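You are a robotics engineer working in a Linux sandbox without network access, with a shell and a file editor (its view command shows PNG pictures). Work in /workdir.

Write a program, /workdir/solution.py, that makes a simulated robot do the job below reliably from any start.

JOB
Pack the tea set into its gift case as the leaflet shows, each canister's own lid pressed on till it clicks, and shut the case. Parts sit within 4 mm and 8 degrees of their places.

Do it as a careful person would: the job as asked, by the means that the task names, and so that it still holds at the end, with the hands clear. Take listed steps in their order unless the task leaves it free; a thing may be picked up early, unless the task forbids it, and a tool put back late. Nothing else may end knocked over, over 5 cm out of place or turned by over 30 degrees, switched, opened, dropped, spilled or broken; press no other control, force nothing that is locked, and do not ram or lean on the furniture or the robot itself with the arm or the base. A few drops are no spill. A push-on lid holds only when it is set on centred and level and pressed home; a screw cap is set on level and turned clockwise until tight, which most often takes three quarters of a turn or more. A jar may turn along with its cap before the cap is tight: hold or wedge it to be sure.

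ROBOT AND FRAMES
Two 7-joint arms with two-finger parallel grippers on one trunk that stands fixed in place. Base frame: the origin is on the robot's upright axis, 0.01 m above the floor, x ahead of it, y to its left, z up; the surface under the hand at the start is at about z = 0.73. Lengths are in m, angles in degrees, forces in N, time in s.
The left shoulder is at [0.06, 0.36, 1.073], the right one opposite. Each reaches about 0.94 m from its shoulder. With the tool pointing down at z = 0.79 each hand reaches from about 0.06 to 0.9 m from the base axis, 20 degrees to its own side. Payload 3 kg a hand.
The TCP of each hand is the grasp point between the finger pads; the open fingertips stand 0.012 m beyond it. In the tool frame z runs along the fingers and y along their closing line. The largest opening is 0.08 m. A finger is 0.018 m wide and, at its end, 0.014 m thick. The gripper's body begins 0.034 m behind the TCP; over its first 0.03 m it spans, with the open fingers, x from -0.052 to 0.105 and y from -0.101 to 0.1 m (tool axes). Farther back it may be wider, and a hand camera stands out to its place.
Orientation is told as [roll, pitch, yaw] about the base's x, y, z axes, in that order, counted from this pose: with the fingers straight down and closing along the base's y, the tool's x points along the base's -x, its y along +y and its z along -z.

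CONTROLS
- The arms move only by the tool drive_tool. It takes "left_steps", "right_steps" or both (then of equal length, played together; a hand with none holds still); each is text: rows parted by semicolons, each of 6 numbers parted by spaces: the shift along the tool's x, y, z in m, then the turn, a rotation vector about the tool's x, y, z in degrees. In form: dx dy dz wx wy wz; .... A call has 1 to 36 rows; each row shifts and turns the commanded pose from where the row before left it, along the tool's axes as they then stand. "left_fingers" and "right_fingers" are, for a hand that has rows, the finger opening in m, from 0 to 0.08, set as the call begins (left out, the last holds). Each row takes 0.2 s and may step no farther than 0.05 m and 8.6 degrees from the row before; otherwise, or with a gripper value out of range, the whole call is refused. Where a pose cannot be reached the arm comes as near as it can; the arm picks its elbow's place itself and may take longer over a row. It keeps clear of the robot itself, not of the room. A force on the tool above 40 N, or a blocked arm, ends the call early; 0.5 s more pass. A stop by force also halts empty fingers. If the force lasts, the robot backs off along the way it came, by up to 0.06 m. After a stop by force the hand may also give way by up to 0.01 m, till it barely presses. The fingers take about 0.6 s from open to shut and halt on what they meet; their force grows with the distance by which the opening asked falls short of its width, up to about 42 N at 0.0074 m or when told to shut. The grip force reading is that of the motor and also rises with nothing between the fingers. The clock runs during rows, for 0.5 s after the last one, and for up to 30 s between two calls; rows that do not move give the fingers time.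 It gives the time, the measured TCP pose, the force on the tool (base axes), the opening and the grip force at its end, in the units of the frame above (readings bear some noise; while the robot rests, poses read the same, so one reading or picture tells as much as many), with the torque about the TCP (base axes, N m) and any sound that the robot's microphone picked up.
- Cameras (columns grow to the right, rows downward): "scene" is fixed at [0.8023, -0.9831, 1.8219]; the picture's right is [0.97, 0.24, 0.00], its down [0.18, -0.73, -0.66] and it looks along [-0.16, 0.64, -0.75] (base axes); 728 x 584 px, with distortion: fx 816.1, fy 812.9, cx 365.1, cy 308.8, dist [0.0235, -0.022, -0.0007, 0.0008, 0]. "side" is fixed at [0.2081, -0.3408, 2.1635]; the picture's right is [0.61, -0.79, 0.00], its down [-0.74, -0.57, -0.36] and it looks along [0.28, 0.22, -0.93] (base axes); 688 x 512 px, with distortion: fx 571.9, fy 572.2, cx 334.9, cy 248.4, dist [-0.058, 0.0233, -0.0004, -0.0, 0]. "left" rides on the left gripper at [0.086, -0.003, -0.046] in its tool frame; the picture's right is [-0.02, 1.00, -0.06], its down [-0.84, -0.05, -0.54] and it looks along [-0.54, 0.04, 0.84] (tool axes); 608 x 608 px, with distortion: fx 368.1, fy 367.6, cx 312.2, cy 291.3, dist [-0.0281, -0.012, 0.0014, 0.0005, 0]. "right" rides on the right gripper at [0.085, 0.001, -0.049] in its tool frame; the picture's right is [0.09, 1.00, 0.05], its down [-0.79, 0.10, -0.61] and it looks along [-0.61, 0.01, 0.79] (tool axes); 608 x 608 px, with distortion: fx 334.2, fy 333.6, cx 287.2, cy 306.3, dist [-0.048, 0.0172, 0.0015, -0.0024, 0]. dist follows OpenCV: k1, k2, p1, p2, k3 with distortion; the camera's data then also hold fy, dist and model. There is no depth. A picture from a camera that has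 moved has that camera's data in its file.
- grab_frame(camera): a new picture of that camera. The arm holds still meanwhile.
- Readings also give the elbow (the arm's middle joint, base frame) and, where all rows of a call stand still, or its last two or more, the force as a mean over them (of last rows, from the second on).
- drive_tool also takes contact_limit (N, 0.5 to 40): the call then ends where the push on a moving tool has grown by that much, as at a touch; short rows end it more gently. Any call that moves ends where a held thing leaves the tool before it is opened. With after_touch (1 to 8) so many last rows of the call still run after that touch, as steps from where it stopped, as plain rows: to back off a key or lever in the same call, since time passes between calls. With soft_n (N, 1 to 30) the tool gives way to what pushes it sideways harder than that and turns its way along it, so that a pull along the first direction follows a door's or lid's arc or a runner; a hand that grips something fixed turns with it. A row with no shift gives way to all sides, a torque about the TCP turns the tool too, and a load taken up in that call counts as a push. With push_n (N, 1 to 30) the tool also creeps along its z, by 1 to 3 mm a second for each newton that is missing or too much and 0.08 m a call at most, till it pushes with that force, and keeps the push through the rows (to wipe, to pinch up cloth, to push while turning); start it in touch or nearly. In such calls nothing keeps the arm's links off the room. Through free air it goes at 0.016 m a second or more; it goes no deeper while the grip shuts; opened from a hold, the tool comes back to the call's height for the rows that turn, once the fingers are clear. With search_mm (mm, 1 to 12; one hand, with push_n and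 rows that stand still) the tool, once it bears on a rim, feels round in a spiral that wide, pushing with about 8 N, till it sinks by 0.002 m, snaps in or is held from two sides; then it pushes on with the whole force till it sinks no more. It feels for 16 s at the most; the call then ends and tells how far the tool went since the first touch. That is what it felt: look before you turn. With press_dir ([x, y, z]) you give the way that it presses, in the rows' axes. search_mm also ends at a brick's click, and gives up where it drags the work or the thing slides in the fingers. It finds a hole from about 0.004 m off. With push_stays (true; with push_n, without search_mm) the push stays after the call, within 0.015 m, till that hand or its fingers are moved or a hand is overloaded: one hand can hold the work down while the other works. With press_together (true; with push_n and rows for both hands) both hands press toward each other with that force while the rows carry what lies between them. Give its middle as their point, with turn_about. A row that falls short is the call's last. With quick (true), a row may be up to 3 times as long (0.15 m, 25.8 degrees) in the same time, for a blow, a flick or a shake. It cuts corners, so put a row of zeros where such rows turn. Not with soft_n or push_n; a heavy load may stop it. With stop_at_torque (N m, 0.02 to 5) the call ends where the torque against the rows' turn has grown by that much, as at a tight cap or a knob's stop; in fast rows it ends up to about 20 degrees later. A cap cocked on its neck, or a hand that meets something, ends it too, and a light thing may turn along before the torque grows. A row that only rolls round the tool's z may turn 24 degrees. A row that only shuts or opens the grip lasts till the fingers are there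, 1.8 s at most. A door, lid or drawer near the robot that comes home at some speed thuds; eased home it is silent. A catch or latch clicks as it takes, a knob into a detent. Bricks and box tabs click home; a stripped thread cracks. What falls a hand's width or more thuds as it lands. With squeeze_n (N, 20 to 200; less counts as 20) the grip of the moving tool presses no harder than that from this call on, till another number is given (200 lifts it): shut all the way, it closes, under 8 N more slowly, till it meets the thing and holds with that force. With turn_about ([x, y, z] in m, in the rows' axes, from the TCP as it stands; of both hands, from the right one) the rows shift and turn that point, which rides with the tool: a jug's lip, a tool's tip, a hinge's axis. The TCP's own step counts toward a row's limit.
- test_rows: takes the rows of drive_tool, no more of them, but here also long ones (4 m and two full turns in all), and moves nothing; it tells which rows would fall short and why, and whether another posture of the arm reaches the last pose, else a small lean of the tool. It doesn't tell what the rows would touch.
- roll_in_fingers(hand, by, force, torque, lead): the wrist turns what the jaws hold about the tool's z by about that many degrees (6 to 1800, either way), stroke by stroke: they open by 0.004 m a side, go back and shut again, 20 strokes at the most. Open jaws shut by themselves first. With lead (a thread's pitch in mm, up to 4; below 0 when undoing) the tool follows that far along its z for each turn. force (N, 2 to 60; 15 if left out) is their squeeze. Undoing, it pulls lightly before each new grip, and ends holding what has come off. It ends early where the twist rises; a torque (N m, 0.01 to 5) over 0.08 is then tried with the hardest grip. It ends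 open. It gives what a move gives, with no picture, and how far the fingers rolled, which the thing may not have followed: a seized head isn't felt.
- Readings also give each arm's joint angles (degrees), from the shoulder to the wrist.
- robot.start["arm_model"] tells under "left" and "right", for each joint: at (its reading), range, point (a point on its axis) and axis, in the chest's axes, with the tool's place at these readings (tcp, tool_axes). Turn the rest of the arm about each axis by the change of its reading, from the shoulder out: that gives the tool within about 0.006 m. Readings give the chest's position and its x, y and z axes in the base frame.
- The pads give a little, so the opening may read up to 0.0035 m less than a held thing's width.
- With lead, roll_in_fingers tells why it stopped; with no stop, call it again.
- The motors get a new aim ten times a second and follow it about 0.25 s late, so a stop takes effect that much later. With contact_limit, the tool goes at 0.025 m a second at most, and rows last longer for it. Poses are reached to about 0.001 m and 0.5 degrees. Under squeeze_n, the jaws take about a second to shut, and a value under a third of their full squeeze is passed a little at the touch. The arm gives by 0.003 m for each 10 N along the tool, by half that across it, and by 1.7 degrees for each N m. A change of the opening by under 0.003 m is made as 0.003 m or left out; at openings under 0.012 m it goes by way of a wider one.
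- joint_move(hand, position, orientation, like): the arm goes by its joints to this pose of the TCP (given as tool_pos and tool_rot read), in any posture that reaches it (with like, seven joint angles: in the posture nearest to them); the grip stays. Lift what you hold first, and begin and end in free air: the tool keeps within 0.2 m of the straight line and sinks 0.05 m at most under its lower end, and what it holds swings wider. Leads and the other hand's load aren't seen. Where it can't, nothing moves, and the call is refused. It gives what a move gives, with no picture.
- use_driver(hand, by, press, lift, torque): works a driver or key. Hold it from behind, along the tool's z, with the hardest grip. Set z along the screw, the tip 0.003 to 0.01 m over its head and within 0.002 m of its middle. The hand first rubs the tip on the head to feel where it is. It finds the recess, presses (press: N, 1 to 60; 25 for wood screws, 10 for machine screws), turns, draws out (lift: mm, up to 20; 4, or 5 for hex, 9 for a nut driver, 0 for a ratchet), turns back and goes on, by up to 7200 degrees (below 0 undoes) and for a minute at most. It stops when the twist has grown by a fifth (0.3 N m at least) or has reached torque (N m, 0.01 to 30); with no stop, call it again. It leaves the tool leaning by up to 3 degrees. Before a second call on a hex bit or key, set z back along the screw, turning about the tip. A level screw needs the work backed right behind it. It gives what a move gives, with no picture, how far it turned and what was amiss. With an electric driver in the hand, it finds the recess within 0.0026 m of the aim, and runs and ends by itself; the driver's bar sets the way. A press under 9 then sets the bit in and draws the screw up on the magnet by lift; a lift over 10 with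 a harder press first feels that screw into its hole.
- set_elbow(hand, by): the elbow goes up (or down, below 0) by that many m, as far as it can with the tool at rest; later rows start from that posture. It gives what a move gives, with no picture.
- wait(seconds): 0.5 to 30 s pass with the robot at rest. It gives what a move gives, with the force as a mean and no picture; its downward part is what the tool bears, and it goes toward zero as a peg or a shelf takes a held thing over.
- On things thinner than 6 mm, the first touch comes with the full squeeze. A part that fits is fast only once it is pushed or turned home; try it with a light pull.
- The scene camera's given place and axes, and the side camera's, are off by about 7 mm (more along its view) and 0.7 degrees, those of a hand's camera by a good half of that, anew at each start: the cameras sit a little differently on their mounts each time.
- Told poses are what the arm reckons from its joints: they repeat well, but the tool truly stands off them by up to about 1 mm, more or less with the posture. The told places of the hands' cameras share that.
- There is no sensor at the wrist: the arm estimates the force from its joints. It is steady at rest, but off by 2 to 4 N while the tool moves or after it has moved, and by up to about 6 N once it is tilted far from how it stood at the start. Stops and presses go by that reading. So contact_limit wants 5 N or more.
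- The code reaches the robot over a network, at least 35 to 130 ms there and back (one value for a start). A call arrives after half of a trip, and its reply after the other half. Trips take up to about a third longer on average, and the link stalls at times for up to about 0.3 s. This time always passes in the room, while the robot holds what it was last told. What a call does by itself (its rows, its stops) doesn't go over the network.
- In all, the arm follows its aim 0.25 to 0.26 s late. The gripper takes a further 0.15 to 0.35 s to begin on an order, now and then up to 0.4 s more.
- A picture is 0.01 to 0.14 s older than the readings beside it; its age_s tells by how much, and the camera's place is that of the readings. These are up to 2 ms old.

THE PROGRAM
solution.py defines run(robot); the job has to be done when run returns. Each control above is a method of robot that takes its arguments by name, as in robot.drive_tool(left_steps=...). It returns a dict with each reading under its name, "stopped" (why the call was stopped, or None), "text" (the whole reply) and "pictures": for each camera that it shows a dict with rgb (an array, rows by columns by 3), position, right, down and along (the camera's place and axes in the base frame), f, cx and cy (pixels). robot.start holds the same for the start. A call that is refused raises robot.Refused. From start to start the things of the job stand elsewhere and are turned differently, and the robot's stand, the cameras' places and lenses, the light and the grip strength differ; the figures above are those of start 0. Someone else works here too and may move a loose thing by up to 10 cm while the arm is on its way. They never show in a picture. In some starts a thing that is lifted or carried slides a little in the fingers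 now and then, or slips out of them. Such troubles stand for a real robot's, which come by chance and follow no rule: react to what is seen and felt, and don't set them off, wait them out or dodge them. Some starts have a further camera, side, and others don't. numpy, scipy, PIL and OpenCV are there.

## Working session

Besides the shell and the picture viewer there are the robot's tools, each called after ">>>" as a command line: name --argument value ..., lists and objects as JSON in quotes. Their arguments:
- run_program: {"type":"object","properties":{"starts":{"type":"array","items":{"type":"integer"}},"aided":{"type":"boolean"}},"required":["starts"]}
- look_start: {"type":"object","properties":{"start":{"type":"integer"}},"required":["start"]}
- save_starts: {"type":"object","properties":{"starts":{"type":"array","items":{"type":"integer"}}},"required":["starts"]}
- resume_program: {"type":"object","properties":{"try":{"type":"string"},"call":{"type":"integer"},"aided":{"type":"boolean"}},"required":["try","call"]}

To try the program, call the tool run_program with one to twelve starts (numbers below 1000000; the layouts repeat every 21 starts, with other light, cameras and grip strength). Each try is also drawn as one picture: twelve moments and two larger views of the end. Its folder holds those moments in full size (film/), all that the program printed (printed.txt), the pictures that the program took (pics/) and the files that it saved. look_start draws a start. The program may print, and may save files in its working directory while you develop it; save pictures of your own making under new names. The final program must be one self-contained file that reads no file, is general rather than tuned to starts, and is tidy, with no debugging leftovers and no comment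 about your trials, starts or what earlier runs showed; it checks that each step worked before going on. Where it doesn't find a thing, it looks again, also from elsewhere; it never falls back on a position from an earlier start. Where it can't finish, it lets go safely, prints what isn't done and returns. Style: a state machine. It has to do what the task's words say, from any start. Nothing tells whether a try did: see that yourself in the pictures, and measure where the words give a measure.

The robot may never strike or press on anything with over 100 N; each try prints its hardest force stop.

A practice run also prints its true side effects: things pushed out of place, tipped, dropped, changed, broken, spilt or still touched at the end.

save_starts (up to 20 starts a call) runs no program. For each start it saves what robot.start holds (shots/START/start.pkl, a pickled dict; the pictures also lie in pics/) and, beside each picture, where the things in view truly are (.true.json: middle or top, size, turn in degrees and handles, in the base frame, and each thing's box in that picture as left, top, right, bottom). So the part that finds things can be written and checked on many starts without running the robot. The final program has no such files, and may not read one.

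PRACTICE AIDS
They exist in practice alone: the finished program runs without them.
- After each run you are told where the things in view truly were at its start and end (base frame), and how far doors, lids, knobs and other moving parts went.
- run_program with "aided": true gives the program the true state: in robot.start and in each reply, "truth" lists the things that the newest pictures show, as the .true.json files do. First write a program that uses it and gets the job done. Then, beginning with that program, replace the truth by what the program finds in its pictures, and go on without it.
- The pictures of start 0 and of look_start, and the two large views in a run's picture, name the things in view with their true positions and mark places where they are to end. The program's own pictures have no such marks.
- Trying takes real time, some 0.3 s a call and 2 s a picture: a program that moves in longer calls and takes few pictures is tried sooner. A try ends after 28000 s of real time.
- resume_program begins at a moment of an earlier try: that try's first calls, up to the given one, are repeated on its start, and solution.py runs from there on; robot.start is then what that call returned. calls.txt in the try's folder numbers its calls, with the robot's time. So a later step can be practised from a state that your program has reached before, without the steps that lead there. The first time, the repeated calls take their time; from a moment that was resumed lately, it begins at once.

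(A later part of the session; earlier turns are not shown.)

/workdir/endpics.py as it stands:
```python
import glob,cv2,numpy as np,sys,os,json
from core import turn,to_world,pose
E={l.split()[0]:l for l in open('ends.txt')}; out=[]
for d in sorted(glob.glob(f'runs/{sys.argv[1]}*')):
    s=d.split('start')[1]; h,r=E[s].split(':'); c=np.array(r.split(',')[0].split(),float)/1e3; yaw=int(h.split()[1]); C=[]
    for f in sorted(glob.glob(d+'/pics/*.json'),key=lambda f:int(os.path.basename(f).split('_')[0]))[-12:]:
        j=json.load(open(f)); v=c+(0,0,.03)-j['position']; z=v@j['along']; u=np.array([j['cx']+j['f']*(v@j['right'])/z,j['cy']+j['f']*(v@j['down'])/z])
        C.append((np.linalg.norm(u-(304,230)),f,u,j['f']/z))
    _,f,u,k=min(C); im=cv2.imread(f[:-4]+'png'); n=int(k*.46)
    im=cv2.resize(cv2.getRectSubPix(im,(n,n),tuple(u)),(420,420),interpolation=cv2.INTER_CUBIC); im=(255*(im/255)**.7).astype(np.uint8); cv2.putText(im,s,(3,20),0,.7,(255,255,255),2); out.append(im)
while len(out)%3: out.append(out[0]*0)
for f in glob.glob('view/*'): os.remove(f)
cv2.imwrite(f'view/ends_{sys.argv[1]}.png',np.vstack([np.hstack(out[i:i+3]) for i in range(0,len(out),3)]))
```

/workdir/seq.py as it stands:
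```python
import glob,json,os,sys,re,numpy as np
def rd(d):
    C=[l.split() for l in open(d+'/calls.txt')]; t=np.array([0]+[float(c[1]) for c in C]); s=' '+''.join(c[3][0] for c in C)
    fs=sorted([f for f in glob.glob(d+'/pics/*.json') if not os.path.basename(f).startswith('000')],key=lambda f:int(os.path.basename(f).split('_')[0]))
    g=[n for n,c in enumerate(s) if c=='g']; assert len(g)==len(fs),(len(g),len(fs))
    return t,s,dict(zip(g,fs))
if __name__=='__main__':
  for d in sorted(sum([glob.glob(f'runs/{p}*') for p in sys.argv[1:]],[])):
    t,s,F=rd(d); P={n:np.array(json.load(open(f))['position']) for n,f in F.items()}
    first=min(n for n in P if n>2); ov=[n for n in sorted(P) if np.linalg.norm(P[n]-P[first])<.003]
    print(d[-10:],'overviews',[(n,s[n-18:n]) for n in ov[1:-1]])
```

>>> run_program --starts '[83,87,88,89,90,91]'

```text
start 83: the program ran to its end; ended at 1198 s after 651 calls; force stops 0; side effects: none; picture: runs/039_start83/film.png
truly, at the start (base frame, m): wooden gift case middle [0.601, -0.091, 0.749], turned -89.0 degrees; small clay teapot middle [0.43, 0.306, 0.756], turned -167.0 degrees; small clay lid middle [0.716, 0.327, 0.745], turned 64.0 degrees; green serving beaker middle [0.598, -0.403, 0.759], turned -85.0 degrees; tea strainer middle [0.726, 0.258, 0.746], turned -100.0 degrees; white tasting cup middle [0.367, 0.074, 0.753], turned -53.0 degrees; white tasting cup middle [0.616, 0.321, 0.753], turned -53.0 degrees; white tasting cup middle [0.53, 0.108, 0.753], turned -107.0 degrees; green tasting cup middle [0.376, -0.444, 0.753], turned -37.0 degrees; green tasting cup middle [0.711, 0.168, 0.753], turned -137.0 degrees; green tasting cup middle [0.588, 0.225, 0.753], turned 38.0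 degrees; red tea canister middle [0.862, -0.305, 0.761], turned -123.0 degrees; black tea canister middle [0.863, -0.117, 0.761], turned 88.0 degrees; blue tea canister middle [0.381, -0.203, 0.761], turned -26.0 degrees; red canister lid middle [0.528, -0.296, 0.741], turned 1.0 degrees; black canister lid middle [0.697, -0.427, 0.741], turned -18.0 degrees
truly, at the end (base frame, m): wooden gift case middle [0.601, -0.051, 0.749], turned -45.0 degrees; small clay teapot middle [0.59, 0.049, 0.766], turned -45.0 degrees; small clay lid middle [0.59, 0.05, 0.795], turned -120.0 degrees; green serving beaker middle [0.673, -0.03, 0.769], turned -50.0 degrees; tea strainer middle [0.674, -0.03, 0.791], turned 140.0 degrees; white tasting cup middle [0.614, -0.082, 0.763], turned -108.0 degrees; white tasting cup middle [0.567, -0.032, 0.763], turned -98.0 degrees; white tasting cup middle [0.516, 0.015, 0.763], turned 159.0 degrees; green tasting cup middle [0.472, -0.032, 0.763], turned -21.0 degrees; green tasting cup middle [0.569, -0.129, 0.763], turned 119.0 degrees; green tasting cup middle [0.52, -0.08, 0.763], turned -27.0 degrees; red tea canister middle [0.727, -0.077, 0.771], turned -66.0 degrees; black tea canister middle [0.677, -0.128, 0.771], turned 114.0 degrees; blue tea canister middle [0.629, -0.178, 0.771], turned -30.0 degrees; red canister lid middle [0.727, -0.077, 0.798], turned 161.0 degrees; black canister lid middle [0.677, -0.128, 0.798], turned 17.0 degrees
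Setback: the black canister is not in the fingers.
Setback: the blue canister is not in the fingers.

start 87: the program ran to its end; ended at 911 s after 511 calls; force stops 0; side effects: none; picture: runs/039_start87/film.png
truly, at the start (base frame, m): wooden gift case middle [0.609, 0.138, 0.762], turned -73.0 degrees; small clay teapot middle [0.574, 0.443, 0.769], turned -116.0 degrees; small clay lid middle [0.578, -0.294, 0.758], turned 114.0 degrees; green serving beaker middle [0.412, -0.077, 0.773], turned -99.0 degrees; tea strainer middle [0.702, -0.174, 0.759], turned -67.0 degrees; white tasting cup middle [0.773, 0.422, 0.766], turned 76.0 degrees; white tasting cup middle [0.717, 0.36, 0.766], turned 94.0 degrees; white tasting cup middle [0.536, 0.565, 0.766], turned -56.0 degrees; green tasting cup middle [0.367, 0.018, 0.766], turned 117.0 degrees; green tasting cup middle [0.736, 0.491, 0.766], turned -37.0 degrees; green tasting cup middle [0.365, 0.112, 0.766], turned 98.0 degrees; red tea canister middle [0.845, 0.081, 0.775], turned 153.0 degrees; black tea canister middle [0.631, 0.603, 0.775], turned -1.0 degrees; blue tea canister middle [0.453, -0.218, 0.775], turned 140.0 degrees; red canister lid middle [0.343, 0.496, 0.754], turned 42.0 degrees; black canister lid middle [0.552, -0.183, 0.754], turned 80.0 degrees
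truly, at the end (base frame, m): wooden gift case middle [0.569, 0.178, 0.762], turned -178.0 degrees; small clay teapot middle [0.653, 0.115, 0.78], turned -178.0 degrees; small clay lid middle [0.652, 0.114, 0.81], turned -134.0 degrees; green serving beaker middle [0.532, 0.108, 0.783], turned 103.0 degrees; tea strainer middle [0.533, 0.108, 0.806], turned -25.0 degrees; white tasting cup middle [0.535, 0.189, 0.776], turned 28.0 degrees; white tasting cup middle [0.679, 0.195, 0.776], turned 76.0 degrees; white tasting cup middle [0.607, 0.192, 0.776], turned -84.0 degrees; green tasting cup middle [0.532, 0.257, 0.776], turned -151.0 degrees; green tasting cup middle [0.677, 0.263, 0.776], turned 5.0 degrees; green tasting cup middle [0.605, 0.259, 0.776], turned 71.0 degrees; red tea canister middle [0.459, 0.099, 0.785], turned -5.0 degrees; black tea canister middle [0.455, 0.174, 0.785], turned -59.0 degrees; blue tea canister middle [0.453, 0.248, 0.785], turned 163.0 degrees; red canister lid middle [0.459, 0.099, 0.813], turned 44.0 degrees; black canister lid middle [0.455, 0.174, 0.813], turned 112.0 degrees

start 88: the program ran to its end; ended at 1173 s after 635 calls; force stops 0; side effects: none; picture: runs/039_start88/film.png
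truly, at the start (base frame, m): wooden gift case middle [0.48, -0.058, 0.758], turned 82.0 degrees; small clay teapot middle [0.381, 0.379, 0.766], turned -95.0 degrees; small clay lid middle [0.655, -0.472, 0.754], turned -94.0 degrees; green serving beaker middle [0.562, 0.212, 0.77], turned -110.0 degrees; tea strainer middle [0.752, 0.174, 0.755], turned -25.0 degrees; white tasting cup middle [0.669, 0.265, 0.763], turned 178.0 degrees; white tasting cup middle [0.662, 0.192, 0.763], turned 163.0 degrees; white tasting cup middle [0.466, -0.375, 0.763], turned 94.0 degrees; green tasting cup middle [0.665, 0.366, 0.763], turned -49.0 degrees; green tasting cup middle [0.718, 0.059, 0.763], turned -154.0 degrees; green tasting cup middle [0.714, -0.297, 0.763], turned -83.0 degrees; red tea canister middle [0.748, -0.161, 0.772], turned 117.0 degrees; black tea canister middle [0.323, 0.216, 0.772], turned -112.0 degrees; blue tea canister middle [0.579, -0.337, 0.772], turned 63.0 degrees; red canister lid middle [0.857, -0.282, 0.75], turned 0.0 degrees; black canister lid middle [0.542, 0.32, 0.75], turned -177.0 degrees
truly, at the end (base frame, m): wooden gift case middle [0.477, -0.047, 0.758], turned 150.0 degrees; small clay teapot middle [0.515, -0.147, 0.777], turned 149.0 degrees; small clay lid middle [0.515, -0.146, 0.809], turned -54.0 degrees; green serving beaker middle [0.407, -0.087, 0.781], turned -61.0 degrees; tea strainer middle [0.408, -0.087, 0.805], turned 125.0 degrees; white tasting cup middle [0.519, -0.056, 0.773], turned 148.0 degrees; white tasting cup middle [0.585, -0.094, 0.773], turned -138.0 degrees; white tasting cup middle [0.455, -0.019, 0.773], turned -162.0 degrees; green tasting cup middle [0.489, 0.042, 0.773], turned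 165.0 degrees; green tasting cup middle [0.554, 0.006, 0.773], turned 136.0 degrees; green tasting cup middle [0.619, -0.032, 0.773], turned -64.0 degrees; red tea canister middle [0.338, -0.054, 0.783], turned -83.0 degrees; black tea canister middle [0.376, 0.012, 0.783], turned -72.0 degrees; blue tea canister middle [0.414, 0.079, 0.783], turned 93.0 degrees; red canister lid middle [0.338, -0.054, 0.812], turned -87.0 degrees; black canister lid middle [0.376, 0.012, 0.812], turned 163.0 degrees
Setback: the green cup is not in the fingers.
Setback: the blue canister is not in the fingers.

start 89: the program ran to its end; ended at 952 s after 530 calls; force stops 0; side effects: none; picture: runs/039_start89/film.png
truly, at the start (base frame, m): wooden gift case middle [0.628, 0.048, 0.755], turned -90.0 degrees; small clay teapot middle [0.45, 0.292, 0.763], turned -51.0 degrees; small clay lid middle [0.392, -0.199, 0.751], turned -21.0 degrees; green serving beaker middle [0.697, -0.213, 0.767], turned -143.0 degrees; tea strainer middle [0.781, 0.237, 0.752], turned 30.0 degrees; white tasting cup middle [0.825, 0.4, 0.759], turned 177.0 degrees; white tasting cup middle [0.474, 0.462, 0.759], turned 178.0 degrees; white tasting cup middle [0.669, 0.256, 0.759], turned -160.0 degrees; green tasting cup middle [0.844, 0.172, 0.759], turned 32.0 degrees; green tasting cup middle [0.548, -0.281, 0.759], turned 144.0 degrees; green tasting cup middle [0.679, 0.402, 0.759], turned 150.0 degrees; red tea canister middle [0.855, -0.039, 0.769], turned 52.0 degrees; black tea canister middle [0.434, 0.135, 0.769], turned 53.0 degrees; blue tea canister middle [0.779, -0.249, 0.769], turned -32.0 degrees; red canister lid middle [0.705, -0.358, 0.747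], turned 14.0 degrees; black canister lid middle [0.601, -0.172, 0.747], turned -158.0 degrees
truly, at the end (base frame, m): wooden gift case middle [0.468, 0.046, 0.755], turned -1.0 degrees; small clay teapot middle [0.388, 0.114, 0.773], turned 1.0 degrees; small clay lid middle [0.388, 0.113, 0.804], turned 8.0 degrees; green serving beaker middle [0.51, 0.114, 0.777], turned -84.0 degrees; tea strainer middle [0.509, 0.115, 0.801], turned 13.0 degrees; white tasting cup middle [0.43, 0.034, 0.77], turned 16.0 degrees; white tasting cup middle [0.355, 0.035, 0.77], turned -174.0 degrees; white tasting cup middle [0.503, 0.035, 0.77], turned -157.0 degrees; green tasting cup middle [0.502, -0.037, 0.77], turned 153.0 degrees; green tasting cup middle [0.355, -0.033, 0.77], turned -177.0 degrees; green tasting cup middle [0.429, -0.036, 0.77], turned 18.0 degrees; red tea canister middle [0.584, 0.119, 0.779], turned 160.0 degrees; black tea canister middle [0.583, 0.043, 0.779], turned -28.0 degrees; blue tea canister middle [0.582, -0.031, 0.779], turned -3.0 degrees; red canister lid middle [0.584, 0.119, 0.807], turned 51.0 degrees; black canister lid middle [0.583, 0.043, 0.807], turned -149.0 degrees

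start 90: the program ran to its end; ended at 1373 s after 738 calls; force stops 0; side effects: none; picture: runs/039_start90/film.png
truly, at the start (base frame, m): wooden gift case middle [0.538, 0.008, 0.765], turned 155.0 degrees; small clay teapot middle [0.429, 0.246, 0.772], turned -159.0 degrees; small clay lid middle [0.603, 0.363, 0.761], turned -28.0 degrees; green serving beaker middle [0.377, -0.198, 0.776], turned 139.0 degrees; tea strainer middle [0.397, -0.341, 0.762], turned 70.0 degrees; white tasting cup middle [0.815, 0.06, 0.769], turned 74.0 degrees; white tasting cup middle [0.931, -0.176, 0.769], turned 37.0 degrees; white tasting cup middle [0.78, -0.052, 0.769], turned 46.0 degrees; green tasting cup middle [0.784, 0.387, 0.769], turned 26.0 degrees; green tasting cup middle [0.624, 0.217, 0.769], turned -46.0 degrees; green tasting cup middle [0.511, 0.351, 0.769], turned 57.0 degrees; red tea canister middle [0.751, 0.21, 0.778], turned -122.0 degrees; black tea canister middle [0.618, -0.336, 0.778], turned -53.0 degrees; blue tea canister middle [0.767, -0.136, 0.778], turned 37.0 degrees; red canister lid middle [0.73, -0.246, 0.757], turned -82.0 degrees; black canister lid middle [0.69, -0.38, 0.757], turned -155.0 degrees
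truly, at the end (base frame, m): wooden gift case middle [0.458, 0.009, 0.765], turned 170.0 degrees; small clay teapot middle [0.526, -0.067, 0.782], turned 170.0 degrees; small clay lid middle [0.526, -0.067, 0.812], turned -77.0 degrees; green serving beaker middle [0.409, -0.05, 0.786], turned -147.0 degrees; tea strainer middle [0.409, -0.05, 0.808], turned 70.0 degrees; white tasting cup middle [0.498, 0.015, 0.779], turned -105.0 degrees; white tasting cup middle [0.429, 0.027, 0.779], turned -87.0 degrees; white tasting cup middle [0.567, 0.003, 0.779], turned 16.0 degrees; green tasting cup middle [0.509, 0.08, 0.779], turned -44.0 degrees; green tasting cup middle [0.577, 0.068, 0.779], turned -96.0 degrees; green tasting cup middle [0.44, 0.092, 0.779], turned -12.0 degrees; red tea canister middle [0.338, -0.043, 0.788], turned 108.0 degrees; black tea canister middle [0.35, 0.028, 0.788], turned 117.0 degrees; blue tea canister middle [0.361, 0.1, 0.788], turned 124.0 degrees; red canister lid middle [0.338, -0.043, 0.815], turned 28.0 degrees; black canister lid middle [0.35, 0.028, 0.815], turned -105.0 degrees
Setback: the beaker is not in the fingers.
Setback: the teapot is not where it was.
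Setback: the teapot is not in the fingers.
Setback: the blue canister is not in the fingers.

start 91: the program ran to its end; ended at 1121 s after 621 calls; force stops 0; side effects: none; picture: runs/039_start91/film.png
truly, at the start (base frame, m): wooden gift case middle [0.62, -0.02, 0.746], turned -93.0 degrees; small clay teapot middle [0.464, 0.214, 0.754], turned -1.0 degrees; small clay lid middle [0.584, 0.268, 0.743], turned -157.0 degrees; green serving beaker middle [0.801, 0.261, 0.758], turned -114.0 degrees; tea strainer middle [0.82, 0.178, 0.744], turned 35.0 degrees; white tasting cup middle [0.86, 0.086, 0.751], turned -176.0 degrees; white tasting cup middle [0.706, -0.222, 0.751], turned -38.0 degrees; white tasting cup middle [0.679, 0.229, 0.751], turned 31.0 degrees; green tasting cup middle [0.424, -0.228, 0.751], turned 39.0 degrees; green tasting cup middle [0.458, -0.115, 0.751], turned 30.0 degrees; green tasting cup middle [0.861, 0.006, 0.751], turned 86.0 degrees; red tea canister middle [0.739, -0.324, 0.76], turned -47.0 degrees; black tea canister middle [0.545, -0.232, 0.76], turned 87.0 degrees; blue tea canister middle [0.408, -0.056, 0.76], turned 174.0 degrees; red canister lid middle [0.713, 0.374, 0.738], turned -107.0 degrees; black canister lid middle [0.591, -0.298, 0.738], turned 159.0 degrees
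truly, at the end (base frame, m): wooden gift case middle [0.62, -0.18, 0.746], turned -107.0 degrees; small clay teapot middle [0.706, -0.125, 0.764], turned -107.0 degrees; small clay lid middle [0.705, -0.125, 0.794], turned -34.0 degrees; green serving beaker middle [0.672, -0.238, 0.768], turned 149.0 degrees; tea strainer middle [0.673, -0.238, 0.79], turned -62.0 degrees; white tasting cup middle [0.598, -0.208, 0.761], turned -123.0 degrees; white tasting cup middle [0.619, -0.14, 0.761], turned -65.0 degrees; white tasting cup middle [0.64, -0.073, 0.761], turned -110.0 degrees; green tasting cup middle [0.556, -0.122, 0.761], turned 11.0 degrees; green tasting cup middle [0.577, -0.054, 0.761], turned -7.0 degrees; green tasting cup middle [0.535, -0.187, 0.761], turned -52.0 degrees; red tea canister middle [0.655, -0.307, 0.77], turned -94.0 degrees; black tea canister middle [0.587, -0.286, 0.77], turned 59.0 degrees; blue tea canister middle [0.518, -0.265, 0.77], turned 158.0 degrees; red canister lid middle [0.655, -0.307, 0.797], turned 135.0 degrees; black canister lid middle [0.587, -0.286, 0.797], turned 161.0 degrees
Setback: the white cup is not where it was.
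```

```bash
cd /workdir && cat >> ends.txt <<'EOF'
83 -45 -45: 601 -51 749,590 49 766,590 50 795,673 -30 769,674 -30 791,614 -82 763,567 -32 763,516 15 763,472 -32 763,569 -129 763,520 -80 763,727 -77 771,677 -128 771,629 -178 771,727 -77 798,677 -128 798
87 -178 -178: 569 178 762,653 115 780,652 114 810,532 108 783,533 108 806,535 189 776,679 195 776,607 192 776,532 257 776,677 263 776,605 259 776,459 99 785,455 174 785,453 248 785,459 99 813,455 174 813
88 150 149: 477 -47 758,515 -147 777,515 -146 809,407 -87 781,408 -87 805,519 -56 773,585 -94 773,455 -19 773,489 42 773,554 6 773,619 -32 773,338 -54 783,376 12 783,414 79 783,338 -54 812,376 12 812
89 -1 1: 468 46 755,388 114 773,388 113 804,510 114 777,509 115 801,430 34 770,355 35 770,503 35 770,502 -37 770,355 -33 770,429 -36 770,584 119 779,583 43 779,582 -31 779,584 119 807,583 43 807
90 170 170: 458 9 765,526 -67 782,526 -67 812,409 -50 786,409 -50 808,498 15 779,429 27 779,567 3 779,509 80 779,577 68 779,440 92 779,338 -43 788,350 28 788,361 100 788,338 -43 815,350 28 815
91 -107 -107: 620 -180 746,706 -125 764,705 -125 794,672 -238 768,673 -238 790,598 -208 761,619 -140 761,640 -73 761,556 -122 761,577 -54 761,535 -187 761,655 -307 770,587 -286 770,518 -265 770,655 -307 797,587 -286 797
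EOF
python3 chk.py 83 87 88 89 90 91 | grep -v fitted; python3 seq.py 039; python3 endpics.py 039
```

```text
83 scale 0.989 wells 11 max xy off 3.2 mm max z off 1.0 mm lids z [0.1 0.1] teapot turn 0
87 scale 1.034 wells 11 max xy off 2.3 mm max z off 1.0 mm lids z [-0.2 -0.2] teapot turn 0
88 scale 1.066 wells 11 max xy off 2.4 mm max z off 1.2 mm lids z [1.2 1.2] teapot turn -1
89 scale 1.045 wells 11 max xy off 3.5 mm max z off 0.5 mm lids z [0.3 0.3] teapot turn 2
90 scale 1.004 wells 11 max xy off 2.5 mm max z off 0.7 mm lids z [0.3 0.3] teapot turn 0
91 scale 1.008 wells 11 max xy off 3.0 mm max z off 1.1 mm lids z [1.1 1.1] teapot turn 0
39_start83 overviews [(393, 'dgdddjjgdgdddddjjj'), (462, 'dgdddjjjjgdgdddjjj')]
39_start87 overviews []
39_start88 overviews [(292, 'dgdddjjjjgdgdddddj'), (440, 'jddddgjgdgdddjjjjj')]
39_start89 overviews []
39_start90 overviews [(115, 'gjgjjjjgdgdddddjjj'), (192, 'gdgdddjjjjjgdgddjj'), (242, 'jgjjjjgdgdddddjjjj'), (530, 'dgdddjjgdgdddddjjj')]
39_start91 overviews [(261, 'jgjgjgjgjjjjgdgddj')]
```

View /workdir/view/ends_039.png

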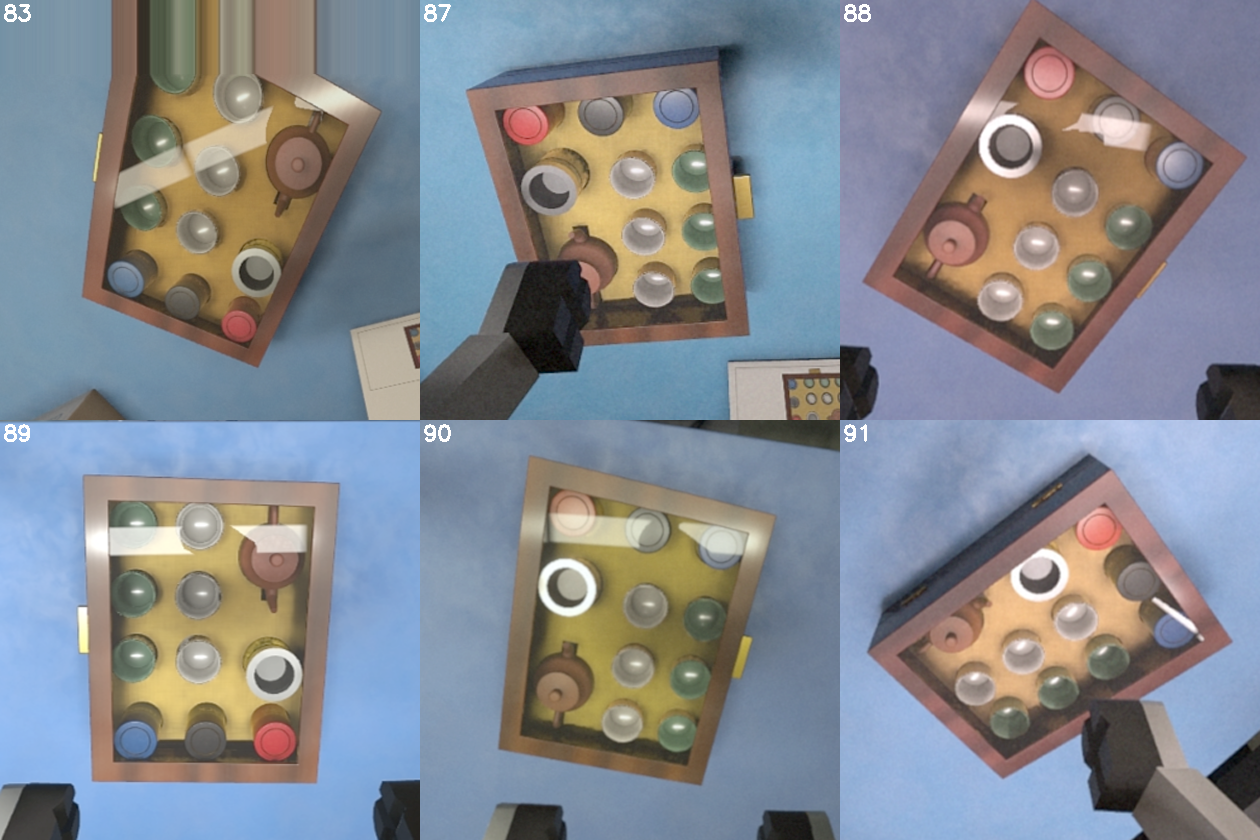

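>>> run_program --starts '[92,93,94,95,96,97]'

```text
start 92: the program ran to its end; ended at 1067 s after 609 calls; force stops 0; side effects: none; picture: runs/040_start92/film.png
truly, at the start (base frame, m): wooden gift case middle [0.634, 0.05, 0.752], turned -76.0 degrees; small clay teapot middle [0.427, 0.301, 0.76], turned -15.0 degrees; small clay lid middle [0.611, 0.49, 0.748], turned -103.0 degrees; green serving beaker middle [0.394, 0.162, 0.763], turned -5.0 degrees; tea strainer middle [0.51, -0.225, 0.75], turned 79.0 degrees; white tasting cup middle [0.585, -0.221, 0.756], turned -66.0 degrees; white tasting cup middle [0.473, 0.012, 0.756], turned -32.0 degrees; white tasting cup middle [0.562, 0.333, 0.756], turned 146.0 degrees; green tasting cup middle [0.418, -0.185, 0.756], turned 104.0 degrees; green tasting cup middle [0.878, 0.059, 0.756], turned 144.0 degrees; green tasting cup middle [0.738, 0.375, 0.756], turned -172.0 degrees; red tea canister middle [0.862, 0.149, 0.765], turned 168.0 degrees; black tea canister middle [0.53, 0.45, 0.765], turned 45.0 degrees; blue tea canister middle [0.683, -0.192, 0.765], turned -78.0 degrees; red canister lid middle [0.714, 0.48, 0.744], turned 129.0 degrees; black canister lid middle [0.805, -0.236, 0.744], turned -73.0 degrees
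truly, at the end (base frame, m): wooden gift case middle [0.593, 0.05, 0.752], turned -150.0 degrees; small clay teapot middle [0.695, 0.033, 0.77], turned -150.0 degrees; small clay lid middle [0.695, 0.032, 0.8], turned -124.0 degrees; green serving beaker middle [0.593, -0.027, 0.774], turned -85.0 degrees; tea strainer middle [0.593, -0.027, 0.796], turned -61.0 degrees; white tasting cup middle [0.559, 0.045, 0.767], turned 112.0 degrees; white tasting cup middle [0.682, 0.116, 0.767], turned -52.0 degrees; white tasting cup middle [0.62, 0.08, 0.767], turned -175.0 degrees; green tasting cup middle [0.587, 0.139, 0.767], turned 113.0 degrees; green tasting cup middle [0.525, 0.103, 0.767], turned 40.0 degrees; green tasting cup middle [0.649, 0.173, 0.767], turned 168.0 degrees; red tea canister middle [0.532, -0.069, 0.776], turned 68.0 degrees; black tea canister middle [0.496, -0.005, 0.776], turned 15.0 degrees; blue tea canister middle [0.459, 0.058, 0.776], turned 111.0 degrees; red canister lid middle [0.532, -0.069, 0.803], turned 79.0 degrees; black canister lid middle [0.496, -0.005, 0.803], turned 77.0 degrees
Setback: the teapot is not where it was.

start 93: the program ran to its end; ended at 1220 s after 660 calls; force stops 0; side effects: none; picture: runs/040_start93/film.png
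truly, at the start (base frame, m): wooden gift case middle [0.698, -0.014, 0.75], turned 152.0 degrees; small clay teapot middle [0.446, 0.218, 0.758], turned 165.0 degrees; small clay lid middle [0.553, 0.316, 0.747], turned -94.0 degrees; green serving beaker middle [0.829, 0.257, 0.761], turned -51.0 degrees; tea strainer middle [0.737, 0.194, 0.748], turned 89.0 degrees; white tasting cup middle [0.525, 0.388, 0.755], turned -143.0 degrees; white tasting cup middle [0.633, 0.214, 0.755], turned -40.0 degrees; white tasting cup middle [0.686, 0.351, 0.755], turned -173.0 degrees; green tasting cup middle [0.381, -0.16, 0.755], turned -120.0 degrees; green tasting cup middle [0.667, -0.234, 0.755], turned -61.0 degrees; green tasting cup middle [0.428, -0.068, 0.755], turned 169.0 degrees; red tea canister middle [0.496, -0.348, 0.763], turned -111.0 degrees; black tea canister middle [0.937, -0.211, 0.763], turned -112.0 degrees; blue tea canister middle [0.81, 0.377, 0.763], turned 78.0 degrees; red canister lid middle [0.539, -0.233, 0.743], turned -173.0 degrees; black canister lid middle [0.707, -0.288, 0.743], turned -23.0 degrees
truly, at the end (base frame, m): wooden gift case middle [0.537, 0.147, 0.75], turned -178.0 degrees; small clay teapot middle [0.615, 0.085, 0.768], turned -178.0 degrees; small clay lid middle [0.616, 0.084, 0.797], turned -112.0 degrees; green serving beaker middle [0.501, 0.081, 0.771], turned 151.0 degrees; tea strainer middle [0.501, 0.081, 0.794], turned -7.0 degrees; white tasting cup middle [0.506, 0.157, 0.765], turned -103.0 degrees; white tasting cup middle [0.574, 0.16, 0.765], turned 22.0 degrees; white tasting cup middle [0.643, 0.162, 0.765], turned 28.0 degrees; green tasting cup middle [0.503, 0.222, 0.765], turned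 111.0 degrees; green tasting cup middle [0.572, 0.225, 0.765], turned 20.0 degrees; green tasting cup middle [0.641, 0.227, 0.765], turned -88.0 degrees; red tea canister middle [0.429, 0.072, 0.773], turned 20.0 degrees; black tea canister middle [0.428, 0.143, 0.773], turned 98.0 degrees; blue tea canister middle [0.426, 0.214, 0.773], turned -100.0 degrees; red canister lid middle [0.429, 0.072, 0.8], turned 179.0 degrees; black canister lid middle [0.428, 0.143, 0.8], turned 19.0 degrees
Setback: the strainer is not where it was.
Setback: no free way for the left arm.

start 94: the program ran to its end; ended at 1076 s after 594 calls; force stops 0; side effects: none; picture: runs/040_start94/film.png
truly, at the start (base frame, m): wooden gift case middle [0.811, -0.107, 0.754], turned -1.0 degrees; small clay teapot middle [0.525, 0.091, 0.762], turned -80.0 degrees; small clay lid middle [0.694, 0.124, 0.751], turned 101.0 degrees; green serving beaker middle [0.582, 0.212, 0.765], turned -100.0 degrees; tea strainer middle [0.413, -0.381, 0.752], turned -71.0 degrees; white tasting cup middle [0.776, 0.234, 0.758], turned 14.0 degrees; white tasting cup middle [0.404, -0.097, 0.758], turned 164.0 degrees; white tasting cup middle [0.805, -0.321, 0.758], turned 68.0 degrees; green tasting cup middle [0.668, -0.28, 0.758], turned -161.0 degrees; green tasting cup middle [0.51, -0.011, 0.758], turned 96.0 degrees; green tasting cup middle [0.511, -0.193, 0.758], turned 100.0 degrees; red tea canister middle [0.471, 0.171, 0.767], turned -34.0 degrees; black tea canister middle [0.661, 0.28, 0.767], turned 53.0 degrees; blue tea canister middle [0.6, -0.124, 0.767], turned 112.0 degrees; red canister lid middle [0.621, -0.412, 0.746], turned 82.0 degrees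; black canister lid middle [0.6, -0.318, 0.746], turned -121.0 degrees
truly, at the end (base frame, m): wooden gift case middle [0.651, -0.107, 0.754], turned -16.0 degrees; small clay teapot middle [0.594, -0.026, 0.772], turned -15.0 degrees; small clay lid middle [0.594, -0.027, 0.801], turned -65.0 degrees; green serving beaker middle [0.705, -0.055, 0.775], turned 35.0 degrees; tea strainer middle [0.704, -0.055, 0.797], turned -117.0 degrees; white tasting cup middle [0.678, -0.127, 0.768], turned 88.0 degrees; white tasting cup middle [0.546, -0.09, 0.768], turned -142.0 degrees; white tasting cup middle [0.612, -0.108, 0.768], turned 73.0 degrees; green tasting cup middle [0.595, -0.171, 0.768], turned -178.0 degrees; green tasting cup middle [0.66, -0.19, 0.768], turned -19.0 degrees; green tasting cup middle [0.528, -0.153, 0.768], turned 54.0 degrees; red tea canister middle [0.774, -0.069, 0.777], turned -29.0 degrees; black tea canister middle [0.755, -0.137, 0.777], turned -123.0 degrees; blue tea canister middle [0.736, -0.205, 0.777], turned 116.0 degrees; red canister lid middle [0.774, -0.069, 0.804], turned 117.0 degrees; black canister lid middle [0.755, -0.137, 0.804], turned -137.0 degrees

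start 95: the program ran to its end; ended at 2125 s after 997 calls; force stops 0; side effects: none; picture: runs/040_start95/film.png
truly, at the start (base frame, m): wooden gift case middle [0.538, 0.291, 0.765], turned -8.0 degrees; small clay teapot middle [0.583, 0.783, 0.772], turned -94.0 degrees; small clay lid middle [0.48, 0.021, 0.761], turned 42.0 degrees; green serving beaker middle [0.848, 0.249, 0.776], turned -158.0 degrees; tea strainer middle [0.668, 0.604, 0.762], turned -65.0 degrees; white tasting cup middle [0.543, 0.564, 0.769], turned -162.0 degrees; white tasting cup middle [0.823, 0.348, 0.769], turned -171.0 degrees; white tasting cup middle [0.755, 0.486, 0.769], turned -62.0 degrees; green tasting cup middle [0.85, 0.44, 0.769], turned -112.0 degrees; green tasting cup middle [0.547, 0.097, 0.769], turned 0.0 degrees; green tasting cup middle [0.275, 0.532, 0.769], turned -130.0 degrees; red tea canister middle [0.662, 0.06, 0.778], turned 168.0 degrees; black tea canister middle [0.926, 0.258, 0.778], turned 148.0 degrees; blue tea canister middle [0.604, -0.081, 0.778], turned -12.0 degrees; red canister lid middle [0.773, -0.039, 0.757], turned 22.0 degrees; black canister lid middle [0.8, 0.082, 0.757], turned -85.0 degrees
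truly, at the end (base frame, m): wooden gift case middle [0.539, 0.089, 0.765], turned -7.0 degrees; small clay teapot middle [0.468, 0.164, 0.783], turned -7.0 degrees; small clay lid middle [0.468, 0.164, 0.813], turned -11.0 degrees; green serving beaker middle [0.586, 0.15, 0.786], turned -145.0 degrees; tea strainer middle [0.586, 0.15, 0.809], turned -122.0 degrees; white tasting cup middle [0.429, 0.09, 0.779], turned -170.0 degrees; white tasting cup middle [0.57, 0.072, 0.779], turned 72.0 degrees; white tasting cup middle [0.499, 0.082, 0.779], turned -90.0 degrees; green tasting cup middle [0.491, 0.014, 0.779], turned 130.0 degrees; green tasting cup middle [0.42, 0.024, 0.779], turned -18.0 degrees; green tasting cup middle [0.562, 0.006, 0.779], turned 122.0 degrees; red tea canister middle [0.659, 0.147, 0.788], turned 160.0 degrees; black tea canister middle [0.65, 0.074, 0.788], turned -118.0 degrees; blue tea canister middle [0.642, 0.002, 0.788], turned -39.0 degrees; red canister lid middle [0.659, 0.147, 0.816], turned 45.0 degrees; black canister lid middle [0.642, 0.002, 0.816], turned -93.0 degrees
Setback: a clay lid is nowhere to be seen.
Setback: the black lid has moved.

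start 96: the program ran to its end; ended at 1217 s after 655 calls; force stops 0; side effects: none; picture: runs/040_start96/film.png
truly, at the start (base frame, m): wooden gift case middle [0.788, -0.151, 0.751], turned 85.0 degrees; small clay teapot middle [0.49, 0.203, 0.758], turned 25.0 degrees; small clay lid middle [0.741, -0.388, 0.747], turned 154.0 degrees; green serving beaker middle [0.401, -0.272, 0.761], turned -70.0 degrees; tea strainer middle [0.809, 0.241, 0.748], turned 36.0 degrees; white tasting cup middle [0.387, -0.176, 0.755], turned -19.0 degrees; white tasting cup middle [0.664, 0.129, 0.755], turned 52.0 degrees; white tasting cup middle [0.673, 0.283, 0.755], turned -111.0 degrees; green tasting cup middle [0.553, 0.006, 0.755], turned -155.0 degrees; green tasting cup middle [0.558, -0.257, 0.755], turned 75.0 degrees; green tasting cup middle [0.745, 0.089, 0.755], turned -50.0 degrees; red tea canister middle [0.539, -0.14, 0.763], turned 101.0 degrees; black tea canister middle [0.376, -0.002, 0.763], turned -174.0 degrees; blue tea canister middle [0.731, -0.485, 0.763], turned -148.0 degrees; red canister lid middle [0.415, -0.361, 0.743], turned 113.0 degrees; black canister lid middle [0.544, 0.318, 0.743], turned -81.0 degrees
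truly, at the end (base frame, m): wooden gift case middle [0.588, 0.091, 0.751], turned -171.0 degrees; small clay teapot middle [0.673, 0.042, 0.768], turned -170.0 degrees; small clay lid middle [0.673, 0.042, 0.796], turned -167.0 degrees; green serving beaker middle [0.562, 0.023, 0.771], turned -21.0 degrees; tea strainer middle [0.562, 0.024, 0.793], turned 4.0 degrees; white tasting cup middle [0.622, 0.109, 0.764], turned 11.0 degrees; white tasting cup middle [0.557, 0.097, 0.764], turned 128.0 degrees; white tasting cup middle [0.689, 0.119, 0.764], turned -72.0 degrees; green tasting cup middle [0.612, 0.171, 0.764], turned -26.0 degrees; green tasting cup middle [0.546, 0.161, 0.764], turned -116.0 degrees; green tasting cup middle [0.678, 0.181, 0.764], turned -180.0 degrees; red tea canister middle [0.495, 0.006, 0.773], turned -159.0 degrees; black tea canister middle [0.485, 0.073, 0.773], turned -154.0 degrees; blue tea canister middle [0.473, 0.141, 0.773], turned 11.0 degrees; red canister lid middle [0.495, 0.006, 0.799], turned 163.0 degrees; black canister lid middle [0.485, 0.073, 0.799], turned -102.0 degrees
Setback: the teapot is not in the fingers.

start 97: the program ran to its end; ended at 1319 s after 709 calls; force stops 0; side effects: none; picture: runs/040_start97/film.png
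truly, at the start (base frame, m): wooden gift case middle [0.615, 0.007, 0.751], turned -61.0 degrees; small clay teapot middle [0.387, 0.225, 0.759], turned 95.0 degrees; small clay lid middle [0.88, -0.063, 0.748], turned -80.0 degrees; green serving beaker middle [0.588, 0.235, 0.762], turned -28.0 degrees; tea strainer middle [0.378, 0.084, 0.749], turned 37.0 degrees; white tasting cup middle [0.794, 0.219, 0.756], turned -39.0 degrees; white tasting cup middle [0.804, -0.243, 0.756], turned -77.0 degrees; white tasting cup middle [0.881, 0.04, 0.756], turned -78.0 degrees; green tasting cup middle [0.562, -0.261, 0.756], turned -77.0 degrees; green tasting cup middle [0.478, 0.335, 0.756], turned -165.0 degrees; green tasting cup middle [0.694, 0.274, 0.756], turned 56.0 degrees; red tea canister middle [0.41, 0.459, 0.764], turned -13.0 degrees; black tea canister middle [0.667, 0.33, 0.764], turned 46.0 degrees; blue tea canister middle [0.409, -0.22, 0.764], turned -9.0 degrees; red canister lid middle [0.74, 0.462, 0.743], turned -109.0 degrees; black canister lid middle [0.35, -0.224, 0.743], turned -114.0 degrees
truly, at the end (base frame, m): wooden gift case middle [0.615, -0.153, 0.751], turned -166.0 degrees; small clay teapot middle [0.708, -0.196, 0.769], turned -165.0 degrees; small clay lid middle [0.708, -0.196, 0.799], turned -166.0 degrees; green serving beaker middle [0.595, -0.226, 0.772], turned -84.0 degrees; tea strainer middle [0.595, -0.226, 0.795], turned -71.0 degrees; white tasting cup middle [0.649, -0.132, 0.766], turned -105.0 degrees; white tasting cup middle [0.718, -0.114, 0.766], turned -53.0 degrees; white tasting cup middle [0.582, -0.147, 0.766], turned 69.0 degrees; green tasting cup middle [0.566, -0.084, 0.766], turned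 -28.0 degrees; green tasting cup middle [0.633, -0.068, 0.766], turned 149.0 degrees; green tasting cup middle [0.701, -0.051, 0.766], turned 60.0 degrees; red tea canister middle [0.526, -0.248, 0.774], turned 10.0 degrees; black tea canister middle [0.508, -0.179, 0.774], turned 20.0 degrees; blue tea canister middle [0.491, -0.11, 0.774], turned -63.0 degrees; red canister lid middle [0.526, -0.248, 0.801], turned 155.0 degrees; black canister lid middle [0.508, -0.179, 0.801], turned -100.0 degrees
Setback: the clay lid is not where it was.
Setback: the blue canister is not in the fingers.
Setback: the blue lid is not in the fingers.
```

```bash
cd /workdir && cat >> ends.txt <<'EOF'
92 -150 -150: 593 50 752,695 33 770,695 32 800,593 -27 774,593 -27 796,559 45 767,682 116 767,620 80 767,587 139 767,525 103 767,649 173 767,532 -69 776,496 -5 776,459 58 776,532 -69 803,496 -5 803
93 -178 -178: 537 147 750,615 85 768,616 84 797,501 81 771,501 81 794,506 157 765,574 160 765,643 162 765,503 222 765,572 225 765,641 227 765,429 72 773,428 143 773,426 214 773,429 72 800,428 143 800
94 -16 -15: 651 -107 754,594 -26 772,594 -27 801,705 -55 775,704 -55 797,678 -127 768,546 -90 768,612 -108 768,595 -171 768,660 -190 768,528 -153 768,774 -69 777,755 -137 777,736 -205 777,774 -69 804,755 -137 804
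95 -7 -7: 539 89 765,468 164 783,468 164 813,586 150 786,586 150 809,429 90 779,570 72 779,499 82 779,491 14 779,420 24 779,562 6 779,659 147 788,650 74 788,642 2 788,659 147 816,642 2 816
96 -171 -170: 588 91 751,673 42 768,673 42 796,562 23 771,562 24 793,622 109 764,557 97 764,689 119 764,612 171 764,546 161 764,678 181 764,495 6 773,485 73 773,473 141 773,495 6 799,485 73 799
97 -166 -165: 615 -153 751,708 -196 769,708 -196 799,595 -226 772,595 -226 795,649 -132 766,718 -114 766,582 -147 766,566 -84 766,633 -68 766,701 -51 766,526 -248 774,508 -179 774,491 -110 774,526 -248 801,508 -179 801
EOF
python3 chk.py 92 93 94 95 96 97 | grep -v fitted; python3 seq.py 040; python3 endpics.py 040
```

```text
92 scale 1.020 wells 11 max xy off 1.8 mm max z off 0.7 mm lids z [0.5 0.5] teapot turn 0
93 scale 0.992 wells 11 max xy off 2.8 mm max z off 1.1 mm lids z [0.9 0.9] teapot turn 0
94 scale 0.983 wells 11 max xy off 2.2 mm max z off 1.3 mm lids z [1.3 1.3] teapot turn 1
95 scale 1.020 wells 11 max xy off 73.8 mm max z off 0.5 mm lids z [0.5 0.5] teapot turn 0
96 scale 0.960 wells 11 max xy off 2.1 mm max z off 0.5 mm lids z [0.5 0.5] teapot turn 1
97 scale 1.002 wells 11 max xy off 1.8 mm max z off 1.0 mm lids z [0.4 0.4] teapot turn 1
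40_start92 overviews [(125, 'djgdgdddjgdgddjjjj')]
40_start93 overviews [(59, 'jjjgjgjgjgjgdgddjj'), (370, 'jjgdgdddjddddgjjjj')]
40_start94 overviews []
40_start95 overviews [(271, 'jgjgjjjgjjjjgddjjj'), (425, 'ddddgjjjjjgdgddjjj')]
40_start96 overviews [(87, 'gjjjjjgdgdddddjjjj')]
40_start97 overviews [(207, 'gjgjgjgjjgdgddjjjj'), (462, 'jgdgdddjgdgdddddjj'), (604, 'gjgjgjjgdgdddddjjj')]
```

View /workdir/view/ends_040.png

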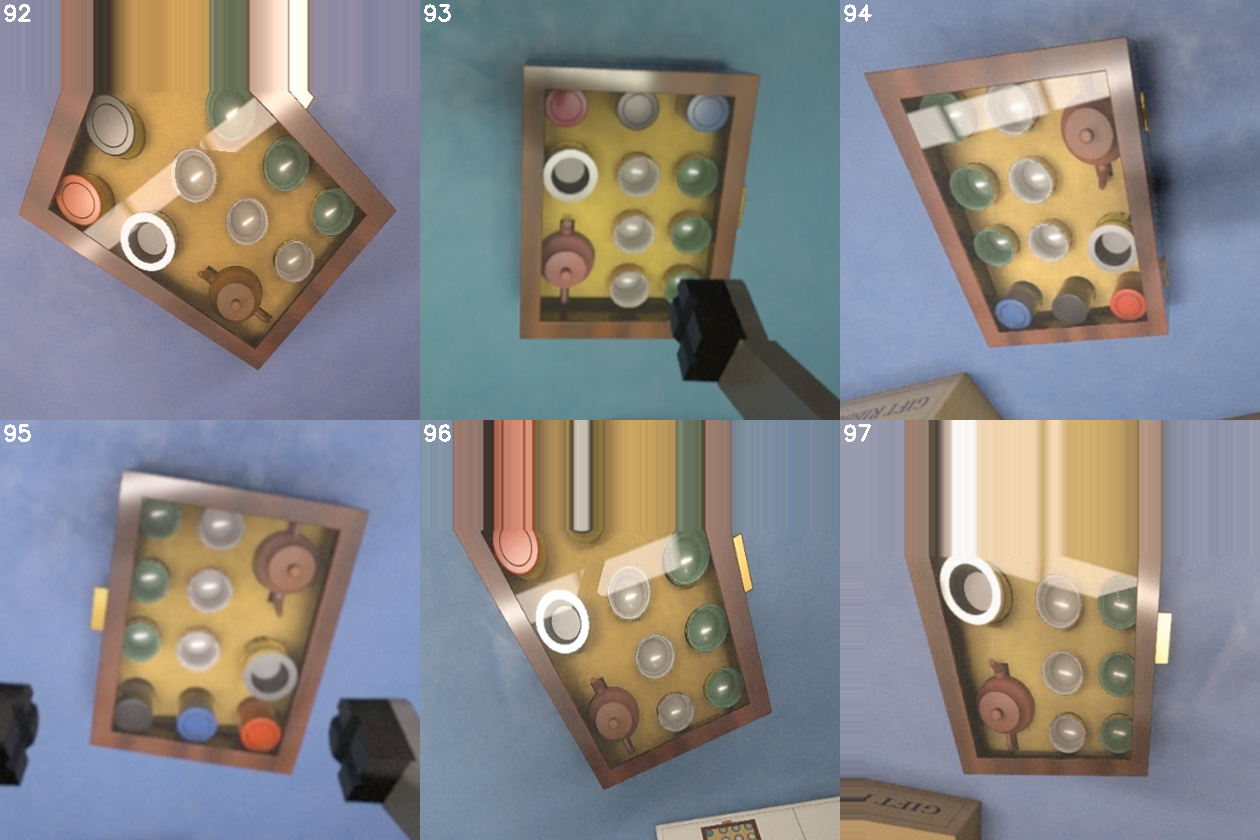

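>>> save_starts --starts '[95]'

```text
shots/95: start.pkl, pics/000_scene.true.json, pics/000_right.true.json, pics/000_left.true.json, pics/000_side.true.json
```

```bash
cd /workdir && python3 - <<'EOF'
from seq import *
t,s,F=rd('runs/040_start95')
print(s[:460]); print(open(F[1]).read()[:700])
EOF
sed -n 1,60p src/10_view.py
```

```text
 ggddjjjjgjgjgjgjgjgjjgjgjgjgjgjgjgjgjgjjgjjjgjgjgjjgjjjgjgjgjgjgjgjjgjjjgjjjgjgjjjgjjjgjjjgjgjjjgjjgjjjgjjgjjgjjjgjjjjgjjgjjgjgjjjgjgjgjjgjjjgjgjgjgjgjgjgjgjgjjgjjgjgjjjjgjgjgjjgjjjjgjjjgjgjgjjjjgjgjgjgjjgjjjgjjjgjjjjgjjjjgjjjgjjjgjjgjjjjgjgjjjgjjjjgjjjgjgjjjgjjjjgddjjjgjgjgjgjgjgjjgjgjgjgjgjgjgjgjgjjgjjjgjgjgjjgjjjgjgjgjgjgjgjjgjjgjjgjgjjjgjgjjjgjjjgjjgjgjjjgjjjgjjjgjjgjjgjgjjjjgdgdddjddddgjjjjgdgdddjjddddgjjjjjgdgddjjjgjgjgjgjgjgjjgjgjgjgjgjgjjjgjgjgjjg
{"position": [0.3071, 0.4022, 1.06], "right": [-0.0127, 0.9991, -0.0407], "down": [0.8119, 0.0341, 0.5828], "along": [0.5837, -0.0256, -0.8116], "f": 303.4, "cx": 312.3, "cy": 300.0, "fy": 302.8, "dist": [-0.0645, 0.03, -0.001, 0.0, 0], "model": "radial", "age_s": 0.039}
# ---------------------------------------------------------------- pictures

def camera_pose(picture):
    u, _, vt = np.linalg.svd(np.stack([picture["right"], picture["down"], picture["along"]], axis=1))
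    return pose(picture["position"], u @ vt)


class Mount:
    """Where a camera sits on its hand: as told, and the correction found for that."""

    def __init__(self, picture, tool):
        self.told = np.linalg.inv(tool) @ camera_pose(picture)
        self.correction = np.zeros(6)
        self.table_colour = None

    def aimed(self, target, distance, yaw, pitch):
        """Tool pose that shows the target in the part of the picture free of the fingers."""
        sight = unit(self.told[:3, 2] - 0.2 * self.told[:3, 1])
        tool = tool_pose(target, yaw, pitch)
        return shifted(tool, -tool[:3, :3] @ (self.told[:3, 3] + distance * sight))


class View:
    """One picture of a hand camera with its geometry."""

    def __init__(self, picture, mount, opening):
        self.rgb = np.asarray(picture["rgb"])[..., :3].astype(np.float32)
        self.size = np.array(self.rgb.shape[1::-1])
        self.focal = np.array([picture["f"], picture.get("fy", picture["f"])])
        self.middle = np.array([picture["cx"], picture["cy"]])
        self.lens = np.array(picture.get("dist", np.zeros(5)), float)
        self.told = camera_pose(picture)
        self.mount = mount
        self.tool = self.told @ np.linalg.inv(mount.told)
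        self.adjust(mount.correction)
        self.open_area = self._outside_gripper(opening)
        self.lifted = 16 * np.sqrt(self.rgb + 12)
        self.faint = max(1.5, 2.5 * float(np.median(np.sqrt(gradient_tensor(self.lifted)[1]))))
        self._fields = {}

    def adjust(self, correction):
        self.frame = self.told @ pose(correction[:3], spin(correction[3:]))
        self.eye = self.frame[:3, 3]

    def project(self, points):
        local = to_local(self.frame, points)
        depth = np.maximum(local[..., 2], 1e-4)
        x, y = np.clip(local[..., 0] / depth, -1.5, 1.5), np.clip(local[..., 1] / depth, -1.5, 1.5)
        k1, k2, p1, p2, k3 = self.lens
        rr = np.minimum(x * x + y * y, 2.4)
        gain = 1 + rr * (k1 + rr * (k2 + rr * k3))
        bent = np.stack([x * gain + 2 * p1 * x * y + p2 * (rr + 2 * x * x),
                         y * gain + 2 * p2 * x * y + p1 * (rr + 2 * y * y)], axis=-1)
        return bent * self.focal + self.middle

    def normals(self, points, tangents):
        """Pixels of points on a curve, and the curve's normals in the picture."""
        pixels = self.project(points)
        along = unit(self.project(points + 0.2 * MM * tangents) - pixels)
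        return pixels, np.stack([-along[:, 1], along[:, 0]], axis=1)
```

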